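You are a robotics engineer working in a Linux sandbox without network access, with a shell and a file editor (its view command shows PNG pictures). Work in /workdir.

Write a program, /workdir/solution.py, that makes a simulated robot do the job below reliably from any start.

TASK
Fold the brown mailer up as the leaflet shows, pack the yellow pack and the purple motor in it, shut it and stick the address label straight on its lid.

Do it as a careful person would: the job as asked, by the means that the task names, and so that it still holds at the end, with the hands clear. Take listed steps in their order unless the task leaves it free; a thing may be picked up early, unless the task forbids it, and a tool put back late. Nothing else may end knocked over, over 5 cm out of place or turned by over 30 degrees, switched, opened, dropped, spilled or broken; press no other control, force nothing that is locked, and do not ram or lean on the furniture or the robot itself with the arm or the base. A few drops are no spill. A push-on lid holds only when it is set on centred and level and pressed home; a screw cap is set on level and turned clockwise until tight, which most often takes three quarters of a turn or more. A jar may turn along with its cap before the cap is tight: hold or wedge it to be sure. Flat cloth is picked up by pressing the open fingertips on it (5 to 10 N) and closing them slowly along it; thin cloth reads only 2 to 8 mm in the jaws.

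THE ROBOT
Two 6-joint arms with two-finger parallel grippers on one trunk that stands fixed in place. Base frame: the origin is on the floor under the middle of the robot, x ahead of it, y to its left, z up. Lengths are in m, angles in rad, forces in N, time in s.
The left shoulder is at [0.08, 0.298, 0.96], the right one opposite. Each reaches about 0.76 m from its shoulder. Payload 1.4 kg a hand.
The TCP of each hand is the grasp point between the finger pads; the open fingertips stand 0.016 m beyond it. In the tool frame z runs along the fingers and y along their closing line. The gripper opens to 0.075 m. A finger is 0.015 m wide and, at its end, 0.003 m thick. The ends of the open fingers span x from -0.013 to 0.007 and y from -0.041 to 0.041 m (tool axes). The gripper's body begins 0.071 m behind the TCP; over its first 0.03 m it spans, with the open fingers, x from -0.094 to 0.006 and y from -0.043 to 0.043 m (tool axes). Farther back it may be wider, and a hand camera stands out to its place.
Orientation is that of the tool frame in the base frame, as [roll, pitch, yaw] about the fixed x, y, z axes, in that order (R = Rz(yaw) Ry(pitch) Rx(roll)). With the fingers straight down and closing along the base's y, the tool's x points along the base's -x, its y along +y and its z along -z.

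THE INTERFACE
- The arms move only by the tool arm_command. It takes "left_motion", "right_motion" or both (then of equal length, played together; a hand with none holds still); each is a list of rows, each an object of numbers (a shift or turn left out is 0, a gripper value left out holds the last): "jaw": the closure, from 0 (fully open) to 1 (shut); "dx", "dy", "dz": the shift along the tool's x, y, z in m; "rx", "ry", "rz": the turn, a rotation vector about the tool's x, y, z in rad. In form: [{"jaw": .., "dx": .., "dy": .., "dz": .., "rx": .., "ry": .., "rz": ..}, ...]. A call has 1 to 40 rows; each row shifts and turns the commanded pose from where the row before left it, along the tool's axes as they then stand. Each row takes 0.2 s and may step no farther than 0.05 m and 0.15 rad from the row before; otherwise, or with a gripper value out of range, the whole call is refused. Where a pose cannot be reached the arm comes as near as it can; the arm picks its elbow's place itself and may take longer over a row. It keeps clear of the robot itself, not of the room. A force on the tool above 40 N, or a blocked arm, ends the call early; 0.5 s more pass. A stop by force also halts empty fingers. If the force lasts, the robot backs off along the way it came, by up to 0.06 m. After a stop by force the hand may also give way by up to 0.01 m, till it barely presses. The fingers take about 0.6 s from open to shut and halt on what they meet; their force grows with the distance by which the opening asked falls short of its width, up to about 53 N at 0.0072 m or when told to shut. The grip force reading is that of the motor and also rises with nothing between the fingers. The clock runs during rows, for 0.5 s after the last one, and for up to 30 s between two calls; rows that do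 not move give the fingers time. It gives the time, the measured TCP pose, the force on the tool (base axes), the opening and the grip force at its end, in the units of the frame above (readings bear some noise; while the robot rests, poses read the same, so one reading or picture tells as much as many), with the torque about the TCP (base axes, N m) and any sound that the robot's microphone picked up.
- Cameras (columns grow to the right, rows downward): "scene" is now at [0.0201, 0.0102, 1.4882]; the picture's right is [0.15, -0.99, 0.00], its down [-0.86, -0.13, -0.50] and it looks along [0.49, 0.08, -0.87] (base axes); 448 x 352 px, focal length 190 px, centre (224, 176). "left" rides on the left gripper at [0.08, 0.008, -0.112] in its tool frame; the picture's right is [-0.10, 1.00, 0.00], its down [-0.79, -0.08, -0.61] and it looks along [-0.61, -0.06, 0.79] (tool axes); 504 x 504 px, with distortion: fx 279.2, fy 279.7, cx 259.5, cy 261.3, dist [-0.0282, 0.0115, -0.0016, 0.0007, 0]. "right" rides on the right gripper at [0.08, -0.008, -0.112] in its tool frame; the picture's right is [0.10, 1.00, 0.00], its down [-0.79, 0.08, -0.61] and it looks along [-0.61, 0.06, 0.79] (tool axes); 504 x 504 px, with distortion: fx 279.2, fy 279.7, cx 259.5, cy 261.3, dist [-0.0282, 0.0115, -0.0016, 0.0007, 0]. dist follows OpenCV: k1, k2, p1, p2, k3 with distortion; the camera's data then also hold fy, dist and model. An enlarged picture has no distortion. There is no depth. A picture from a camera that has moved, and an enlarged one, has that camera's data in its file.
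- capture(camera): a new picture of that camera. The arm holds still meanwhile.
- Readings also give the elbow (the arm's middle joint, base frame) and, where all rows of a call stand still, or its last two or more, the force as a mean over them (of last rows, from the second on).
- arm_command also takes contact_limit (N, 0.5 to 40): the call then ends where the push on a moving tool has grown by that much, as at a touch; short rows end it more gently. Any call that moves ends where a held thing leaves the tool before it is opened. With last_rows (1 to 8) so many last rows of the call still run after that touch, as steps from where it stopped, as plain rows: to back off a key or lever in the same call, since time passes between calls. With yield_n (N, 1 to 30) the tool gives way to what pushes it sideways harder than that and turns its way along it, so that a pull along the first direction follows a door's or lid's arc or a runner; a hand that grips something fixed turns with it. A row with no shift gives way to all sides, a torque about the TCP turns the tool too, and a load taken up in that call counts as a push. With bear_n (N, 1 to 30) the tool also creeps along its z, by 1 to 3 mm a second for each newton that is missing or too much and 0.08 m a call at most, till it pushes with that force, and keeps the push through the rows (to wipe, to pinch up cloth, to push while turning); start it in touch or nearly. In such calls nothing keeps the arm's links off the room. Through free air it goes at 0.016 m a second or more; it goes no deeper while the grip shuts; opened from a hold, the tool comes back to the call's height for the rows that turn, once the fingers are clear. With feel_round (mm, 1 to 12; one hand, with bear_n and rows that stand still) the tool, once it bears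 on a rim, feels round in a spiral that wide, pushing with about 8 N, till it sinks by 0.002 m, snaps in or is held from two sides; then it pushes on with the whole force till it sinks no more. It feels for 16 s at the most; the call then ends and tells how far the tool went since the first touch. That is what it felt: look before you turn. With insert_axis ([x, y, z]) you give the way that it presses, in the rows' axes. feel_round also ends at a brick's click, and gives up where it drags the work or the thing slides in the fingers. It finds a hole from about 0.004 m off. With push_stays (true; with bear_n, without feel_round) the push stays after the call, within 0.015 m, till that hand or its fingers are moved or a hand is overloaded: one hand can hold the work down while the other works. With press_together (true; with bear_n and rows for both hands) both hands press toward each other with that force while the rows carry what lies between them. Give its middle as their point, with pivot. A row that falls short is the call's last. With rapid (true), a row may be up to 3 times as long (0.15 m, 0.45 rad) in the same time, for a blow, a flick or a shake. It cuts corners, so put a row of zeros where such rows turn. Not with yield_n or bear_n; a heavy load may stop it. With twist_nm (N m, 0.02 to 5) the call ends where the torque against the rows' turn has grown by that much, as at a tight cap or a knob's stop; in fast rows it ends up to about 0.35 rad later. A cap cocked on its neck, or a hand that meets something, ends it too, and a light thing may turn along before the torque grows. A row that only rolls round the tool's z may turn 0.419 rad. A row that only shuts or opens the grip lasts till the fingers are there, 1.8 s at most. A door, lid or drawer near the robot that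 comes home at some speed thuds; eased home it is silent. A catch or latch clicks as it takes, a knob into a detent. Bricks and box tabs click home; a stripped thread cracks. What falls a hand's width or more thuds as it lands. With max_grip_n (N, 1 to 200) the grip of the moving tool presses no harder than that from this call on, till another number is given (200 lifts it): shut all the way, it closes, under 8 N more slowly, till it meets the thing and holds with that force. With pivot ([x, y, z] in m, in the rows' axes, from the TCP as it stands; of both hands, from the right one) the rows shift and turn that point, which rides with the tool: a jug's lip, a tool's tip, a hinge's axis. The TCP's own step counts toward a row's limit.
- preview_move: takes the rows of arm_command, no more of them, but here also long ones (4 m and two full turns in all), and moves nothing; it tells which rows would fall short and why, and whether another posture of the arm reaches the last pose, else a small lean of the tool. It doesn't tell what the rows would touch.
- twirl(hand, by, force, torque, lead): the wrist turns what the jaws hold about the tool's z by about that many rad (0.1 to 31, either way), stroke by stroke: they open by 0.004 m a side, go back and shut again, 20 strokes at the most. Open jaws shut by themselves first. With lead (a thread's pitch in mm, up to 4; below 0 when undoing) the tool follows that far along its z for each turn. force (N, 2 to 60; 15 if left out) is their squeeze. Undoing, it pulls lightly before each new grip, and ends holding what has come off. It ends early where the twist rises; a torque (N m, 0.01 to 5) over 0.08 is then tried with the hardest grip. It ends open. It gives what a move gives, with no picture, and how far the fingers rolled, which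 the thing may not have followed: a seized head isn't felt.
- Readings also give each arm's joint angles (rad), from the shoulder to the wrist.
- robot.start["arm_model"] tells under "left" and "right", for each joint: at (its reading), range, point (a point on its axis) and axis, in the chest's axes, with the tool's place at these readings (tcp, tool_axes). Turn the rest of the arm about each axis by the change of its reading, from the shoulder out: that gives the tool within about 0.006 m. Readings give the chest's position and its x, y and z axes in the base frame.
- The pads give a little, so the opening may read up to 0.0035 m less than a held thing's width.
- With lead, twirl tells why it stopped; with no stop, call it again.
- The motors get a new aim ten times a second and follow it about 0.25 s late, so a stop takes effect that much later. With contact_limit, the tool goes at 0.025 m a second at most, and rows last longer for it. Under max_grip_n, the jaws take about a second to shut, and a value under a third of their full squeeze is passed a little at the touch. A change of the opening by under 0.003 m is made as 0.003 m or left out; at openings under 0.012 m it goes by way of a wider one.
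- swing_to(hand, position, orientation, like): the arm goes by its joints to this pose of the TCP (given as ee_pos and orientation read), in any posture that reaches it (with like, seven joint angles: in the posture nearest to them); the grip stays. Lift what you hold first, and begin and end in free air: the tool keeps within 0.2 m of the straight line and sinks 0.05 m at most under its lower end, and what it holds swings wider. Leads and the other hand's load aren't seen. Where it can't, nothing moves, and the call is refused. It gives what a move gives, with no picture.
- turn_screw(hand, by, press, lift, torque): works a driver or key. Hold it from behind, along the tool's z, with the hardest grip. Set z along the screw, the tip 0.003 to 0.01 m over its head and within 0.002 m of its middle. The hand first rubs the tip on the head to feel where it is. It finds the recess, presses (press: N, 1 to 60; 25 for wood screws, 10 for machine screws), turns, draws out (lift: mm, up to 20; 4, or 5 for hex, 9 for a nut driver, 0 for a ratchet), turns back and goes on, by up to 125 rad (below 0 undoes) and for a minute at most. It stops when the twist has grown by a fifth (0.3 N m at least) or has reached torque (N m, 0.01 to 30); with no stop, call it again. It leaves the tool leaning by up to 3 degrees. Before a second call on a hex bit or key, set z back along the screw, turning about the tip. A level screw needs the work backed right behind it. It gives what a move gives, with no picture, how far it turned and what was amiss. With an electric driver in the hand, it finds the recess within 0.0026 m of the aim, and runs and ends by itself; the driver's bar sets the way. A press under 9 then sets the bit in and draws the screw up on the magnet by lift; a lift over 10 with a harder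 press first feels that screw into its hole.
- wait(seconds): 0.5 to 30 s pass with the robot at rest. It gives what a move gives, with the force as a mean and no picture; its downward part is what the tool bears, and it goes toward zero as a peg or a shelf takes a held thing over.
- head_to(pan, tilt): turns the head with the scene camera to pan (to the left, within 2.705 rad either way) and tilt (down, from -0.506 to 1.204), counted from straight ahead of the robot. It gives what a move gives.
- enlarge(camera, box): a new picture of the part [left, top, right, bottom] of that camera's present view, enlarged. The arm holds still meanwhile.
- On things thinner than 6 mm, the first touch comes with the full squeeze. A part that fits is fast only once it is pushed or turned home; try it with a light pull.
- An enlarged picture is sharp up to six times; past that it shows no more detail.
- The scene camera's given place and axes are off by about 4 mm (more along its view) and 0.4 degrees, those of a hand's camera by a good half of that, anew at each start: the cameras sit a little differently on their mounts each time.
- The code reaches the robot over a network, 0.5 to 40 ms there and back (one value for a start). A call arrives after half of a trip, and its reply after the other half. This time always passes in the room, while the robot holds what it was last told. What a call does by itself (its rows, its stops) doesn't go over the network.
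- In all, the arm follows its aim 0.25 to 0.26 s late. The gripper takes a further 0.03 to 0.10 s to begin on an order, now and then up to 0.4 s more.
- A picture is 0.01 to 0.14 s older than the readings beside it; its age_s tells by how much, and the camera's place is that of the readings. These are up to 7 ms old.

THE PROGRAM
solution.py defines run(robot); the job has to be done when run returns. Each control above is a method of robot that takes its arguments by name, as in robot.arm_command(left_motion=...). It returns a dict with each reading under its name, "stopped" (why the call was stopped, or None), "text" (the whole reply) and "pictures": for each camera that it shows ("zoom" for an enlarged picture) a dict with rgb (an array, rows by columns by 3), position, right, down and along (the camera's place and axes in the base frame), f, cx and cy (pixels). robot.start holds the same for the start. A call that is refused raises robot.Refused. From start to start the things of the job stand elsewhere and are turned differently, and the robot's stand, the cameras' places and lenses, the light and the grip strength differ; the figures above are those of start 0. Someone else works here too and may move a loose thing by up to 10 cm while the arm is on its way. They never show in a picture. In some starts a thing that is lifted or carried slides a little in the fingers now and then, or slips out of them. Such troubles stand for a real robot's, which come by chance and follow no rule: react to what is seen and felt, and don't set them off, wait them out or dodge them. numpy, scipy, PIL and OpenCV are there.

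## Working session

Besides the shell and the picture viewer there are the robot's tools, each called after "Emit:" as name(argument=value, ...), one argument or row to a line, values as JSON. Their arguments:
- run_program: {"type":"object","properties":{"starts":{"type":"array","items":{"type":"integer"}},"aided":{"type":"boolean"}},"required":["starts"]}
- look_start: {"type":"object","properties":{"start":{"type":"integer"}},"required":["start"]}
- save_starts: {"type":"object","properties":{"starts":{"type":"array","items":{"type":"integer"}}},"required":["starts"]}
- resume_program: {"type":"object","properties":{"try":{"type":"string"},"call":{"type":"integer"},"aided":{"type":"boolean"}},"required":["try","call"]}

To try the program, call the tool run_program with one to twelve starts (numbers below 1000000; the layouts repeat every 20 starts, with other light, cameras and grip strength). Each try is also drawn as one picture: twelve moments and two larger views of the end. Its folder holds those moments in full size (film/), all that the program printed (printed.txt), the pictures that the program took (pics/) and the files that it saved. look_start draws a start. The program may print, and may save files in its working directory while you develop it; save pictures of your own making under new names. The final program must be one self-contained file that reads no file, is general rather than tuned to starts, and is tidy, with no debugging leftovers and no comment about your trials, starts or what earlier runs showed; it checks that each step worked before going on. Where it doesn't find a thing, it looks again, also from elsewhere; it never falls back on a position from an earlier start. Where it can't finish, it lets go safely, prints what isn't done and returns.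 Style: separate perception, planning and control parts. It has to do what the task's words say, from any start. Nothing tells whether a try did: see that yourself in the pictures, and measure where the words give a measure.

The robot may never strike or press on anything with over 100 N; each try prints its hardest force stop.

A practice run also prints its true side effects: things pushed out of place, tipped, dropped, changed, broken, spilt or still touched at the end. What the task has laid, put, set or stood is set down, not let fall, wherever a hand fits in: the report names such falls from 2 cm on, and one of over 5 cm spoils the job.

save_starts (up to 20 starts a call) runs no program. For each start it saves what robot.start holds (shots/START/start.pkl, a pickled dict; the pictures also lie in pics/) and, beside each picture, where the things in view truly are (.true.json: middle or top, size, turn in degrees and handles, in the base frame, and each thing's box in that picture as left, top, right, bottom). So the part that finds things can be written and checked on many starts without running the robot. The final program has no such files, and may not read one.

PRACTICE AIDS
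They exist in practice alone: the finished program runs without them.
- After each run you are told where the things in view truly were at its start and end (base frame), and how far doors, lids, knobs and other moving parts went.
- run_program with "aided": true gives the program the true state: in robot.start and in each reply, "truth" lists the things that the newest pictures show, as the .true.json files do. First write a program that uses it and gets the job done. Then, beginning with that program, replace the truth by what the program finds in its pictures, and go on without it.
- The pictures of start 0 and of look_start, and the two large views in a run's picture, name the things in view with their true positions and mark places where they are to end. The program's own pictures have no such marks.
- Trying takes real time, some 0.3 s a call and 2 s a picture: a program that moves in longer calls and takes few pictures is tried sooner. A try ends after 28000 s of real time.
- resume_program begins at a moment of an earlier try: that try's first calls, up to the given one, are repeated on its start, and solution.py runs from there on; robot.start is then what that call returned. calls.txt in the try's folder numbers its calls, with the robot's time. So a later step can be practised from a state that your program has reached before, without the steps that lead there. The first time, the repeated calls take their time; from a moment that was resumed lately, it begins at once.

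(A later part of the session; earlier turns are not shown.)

View /workdir/v/open097.png

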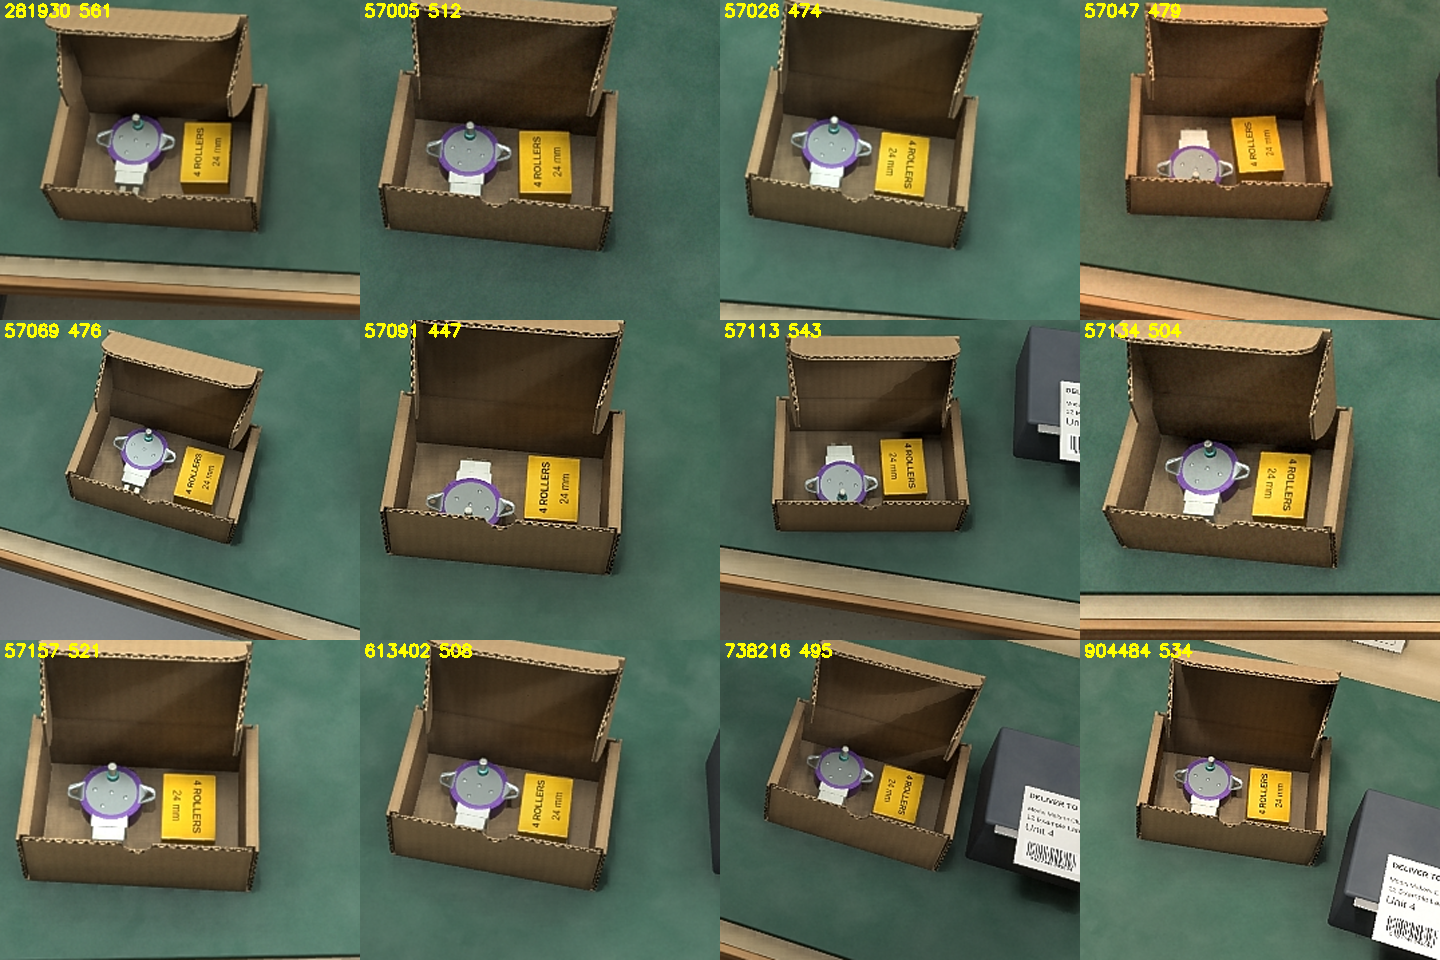

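View /workdir/v/end097.png

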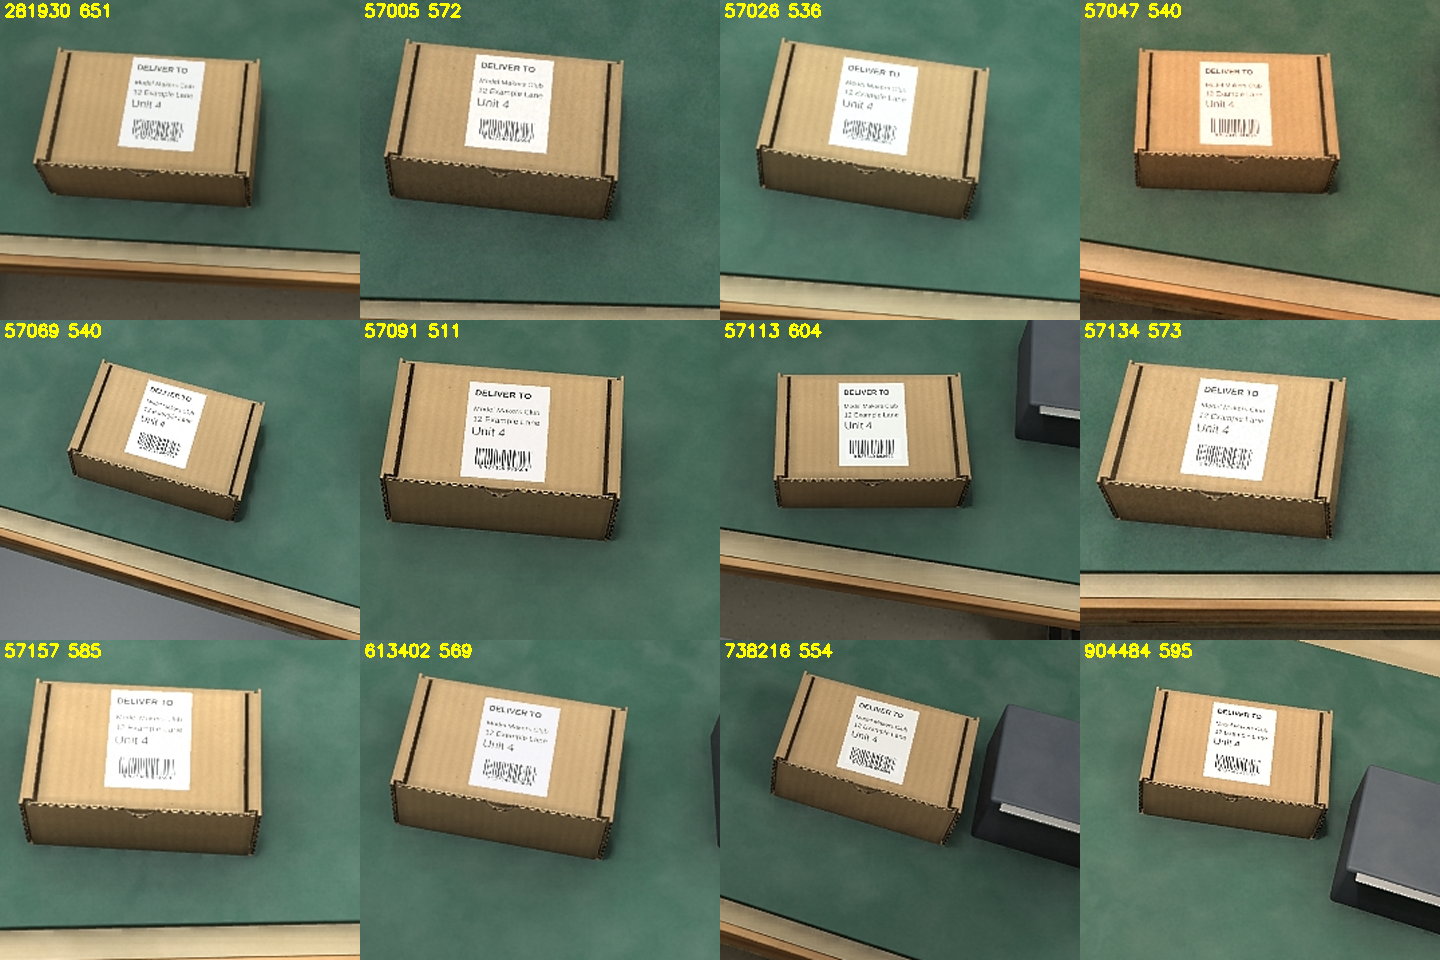

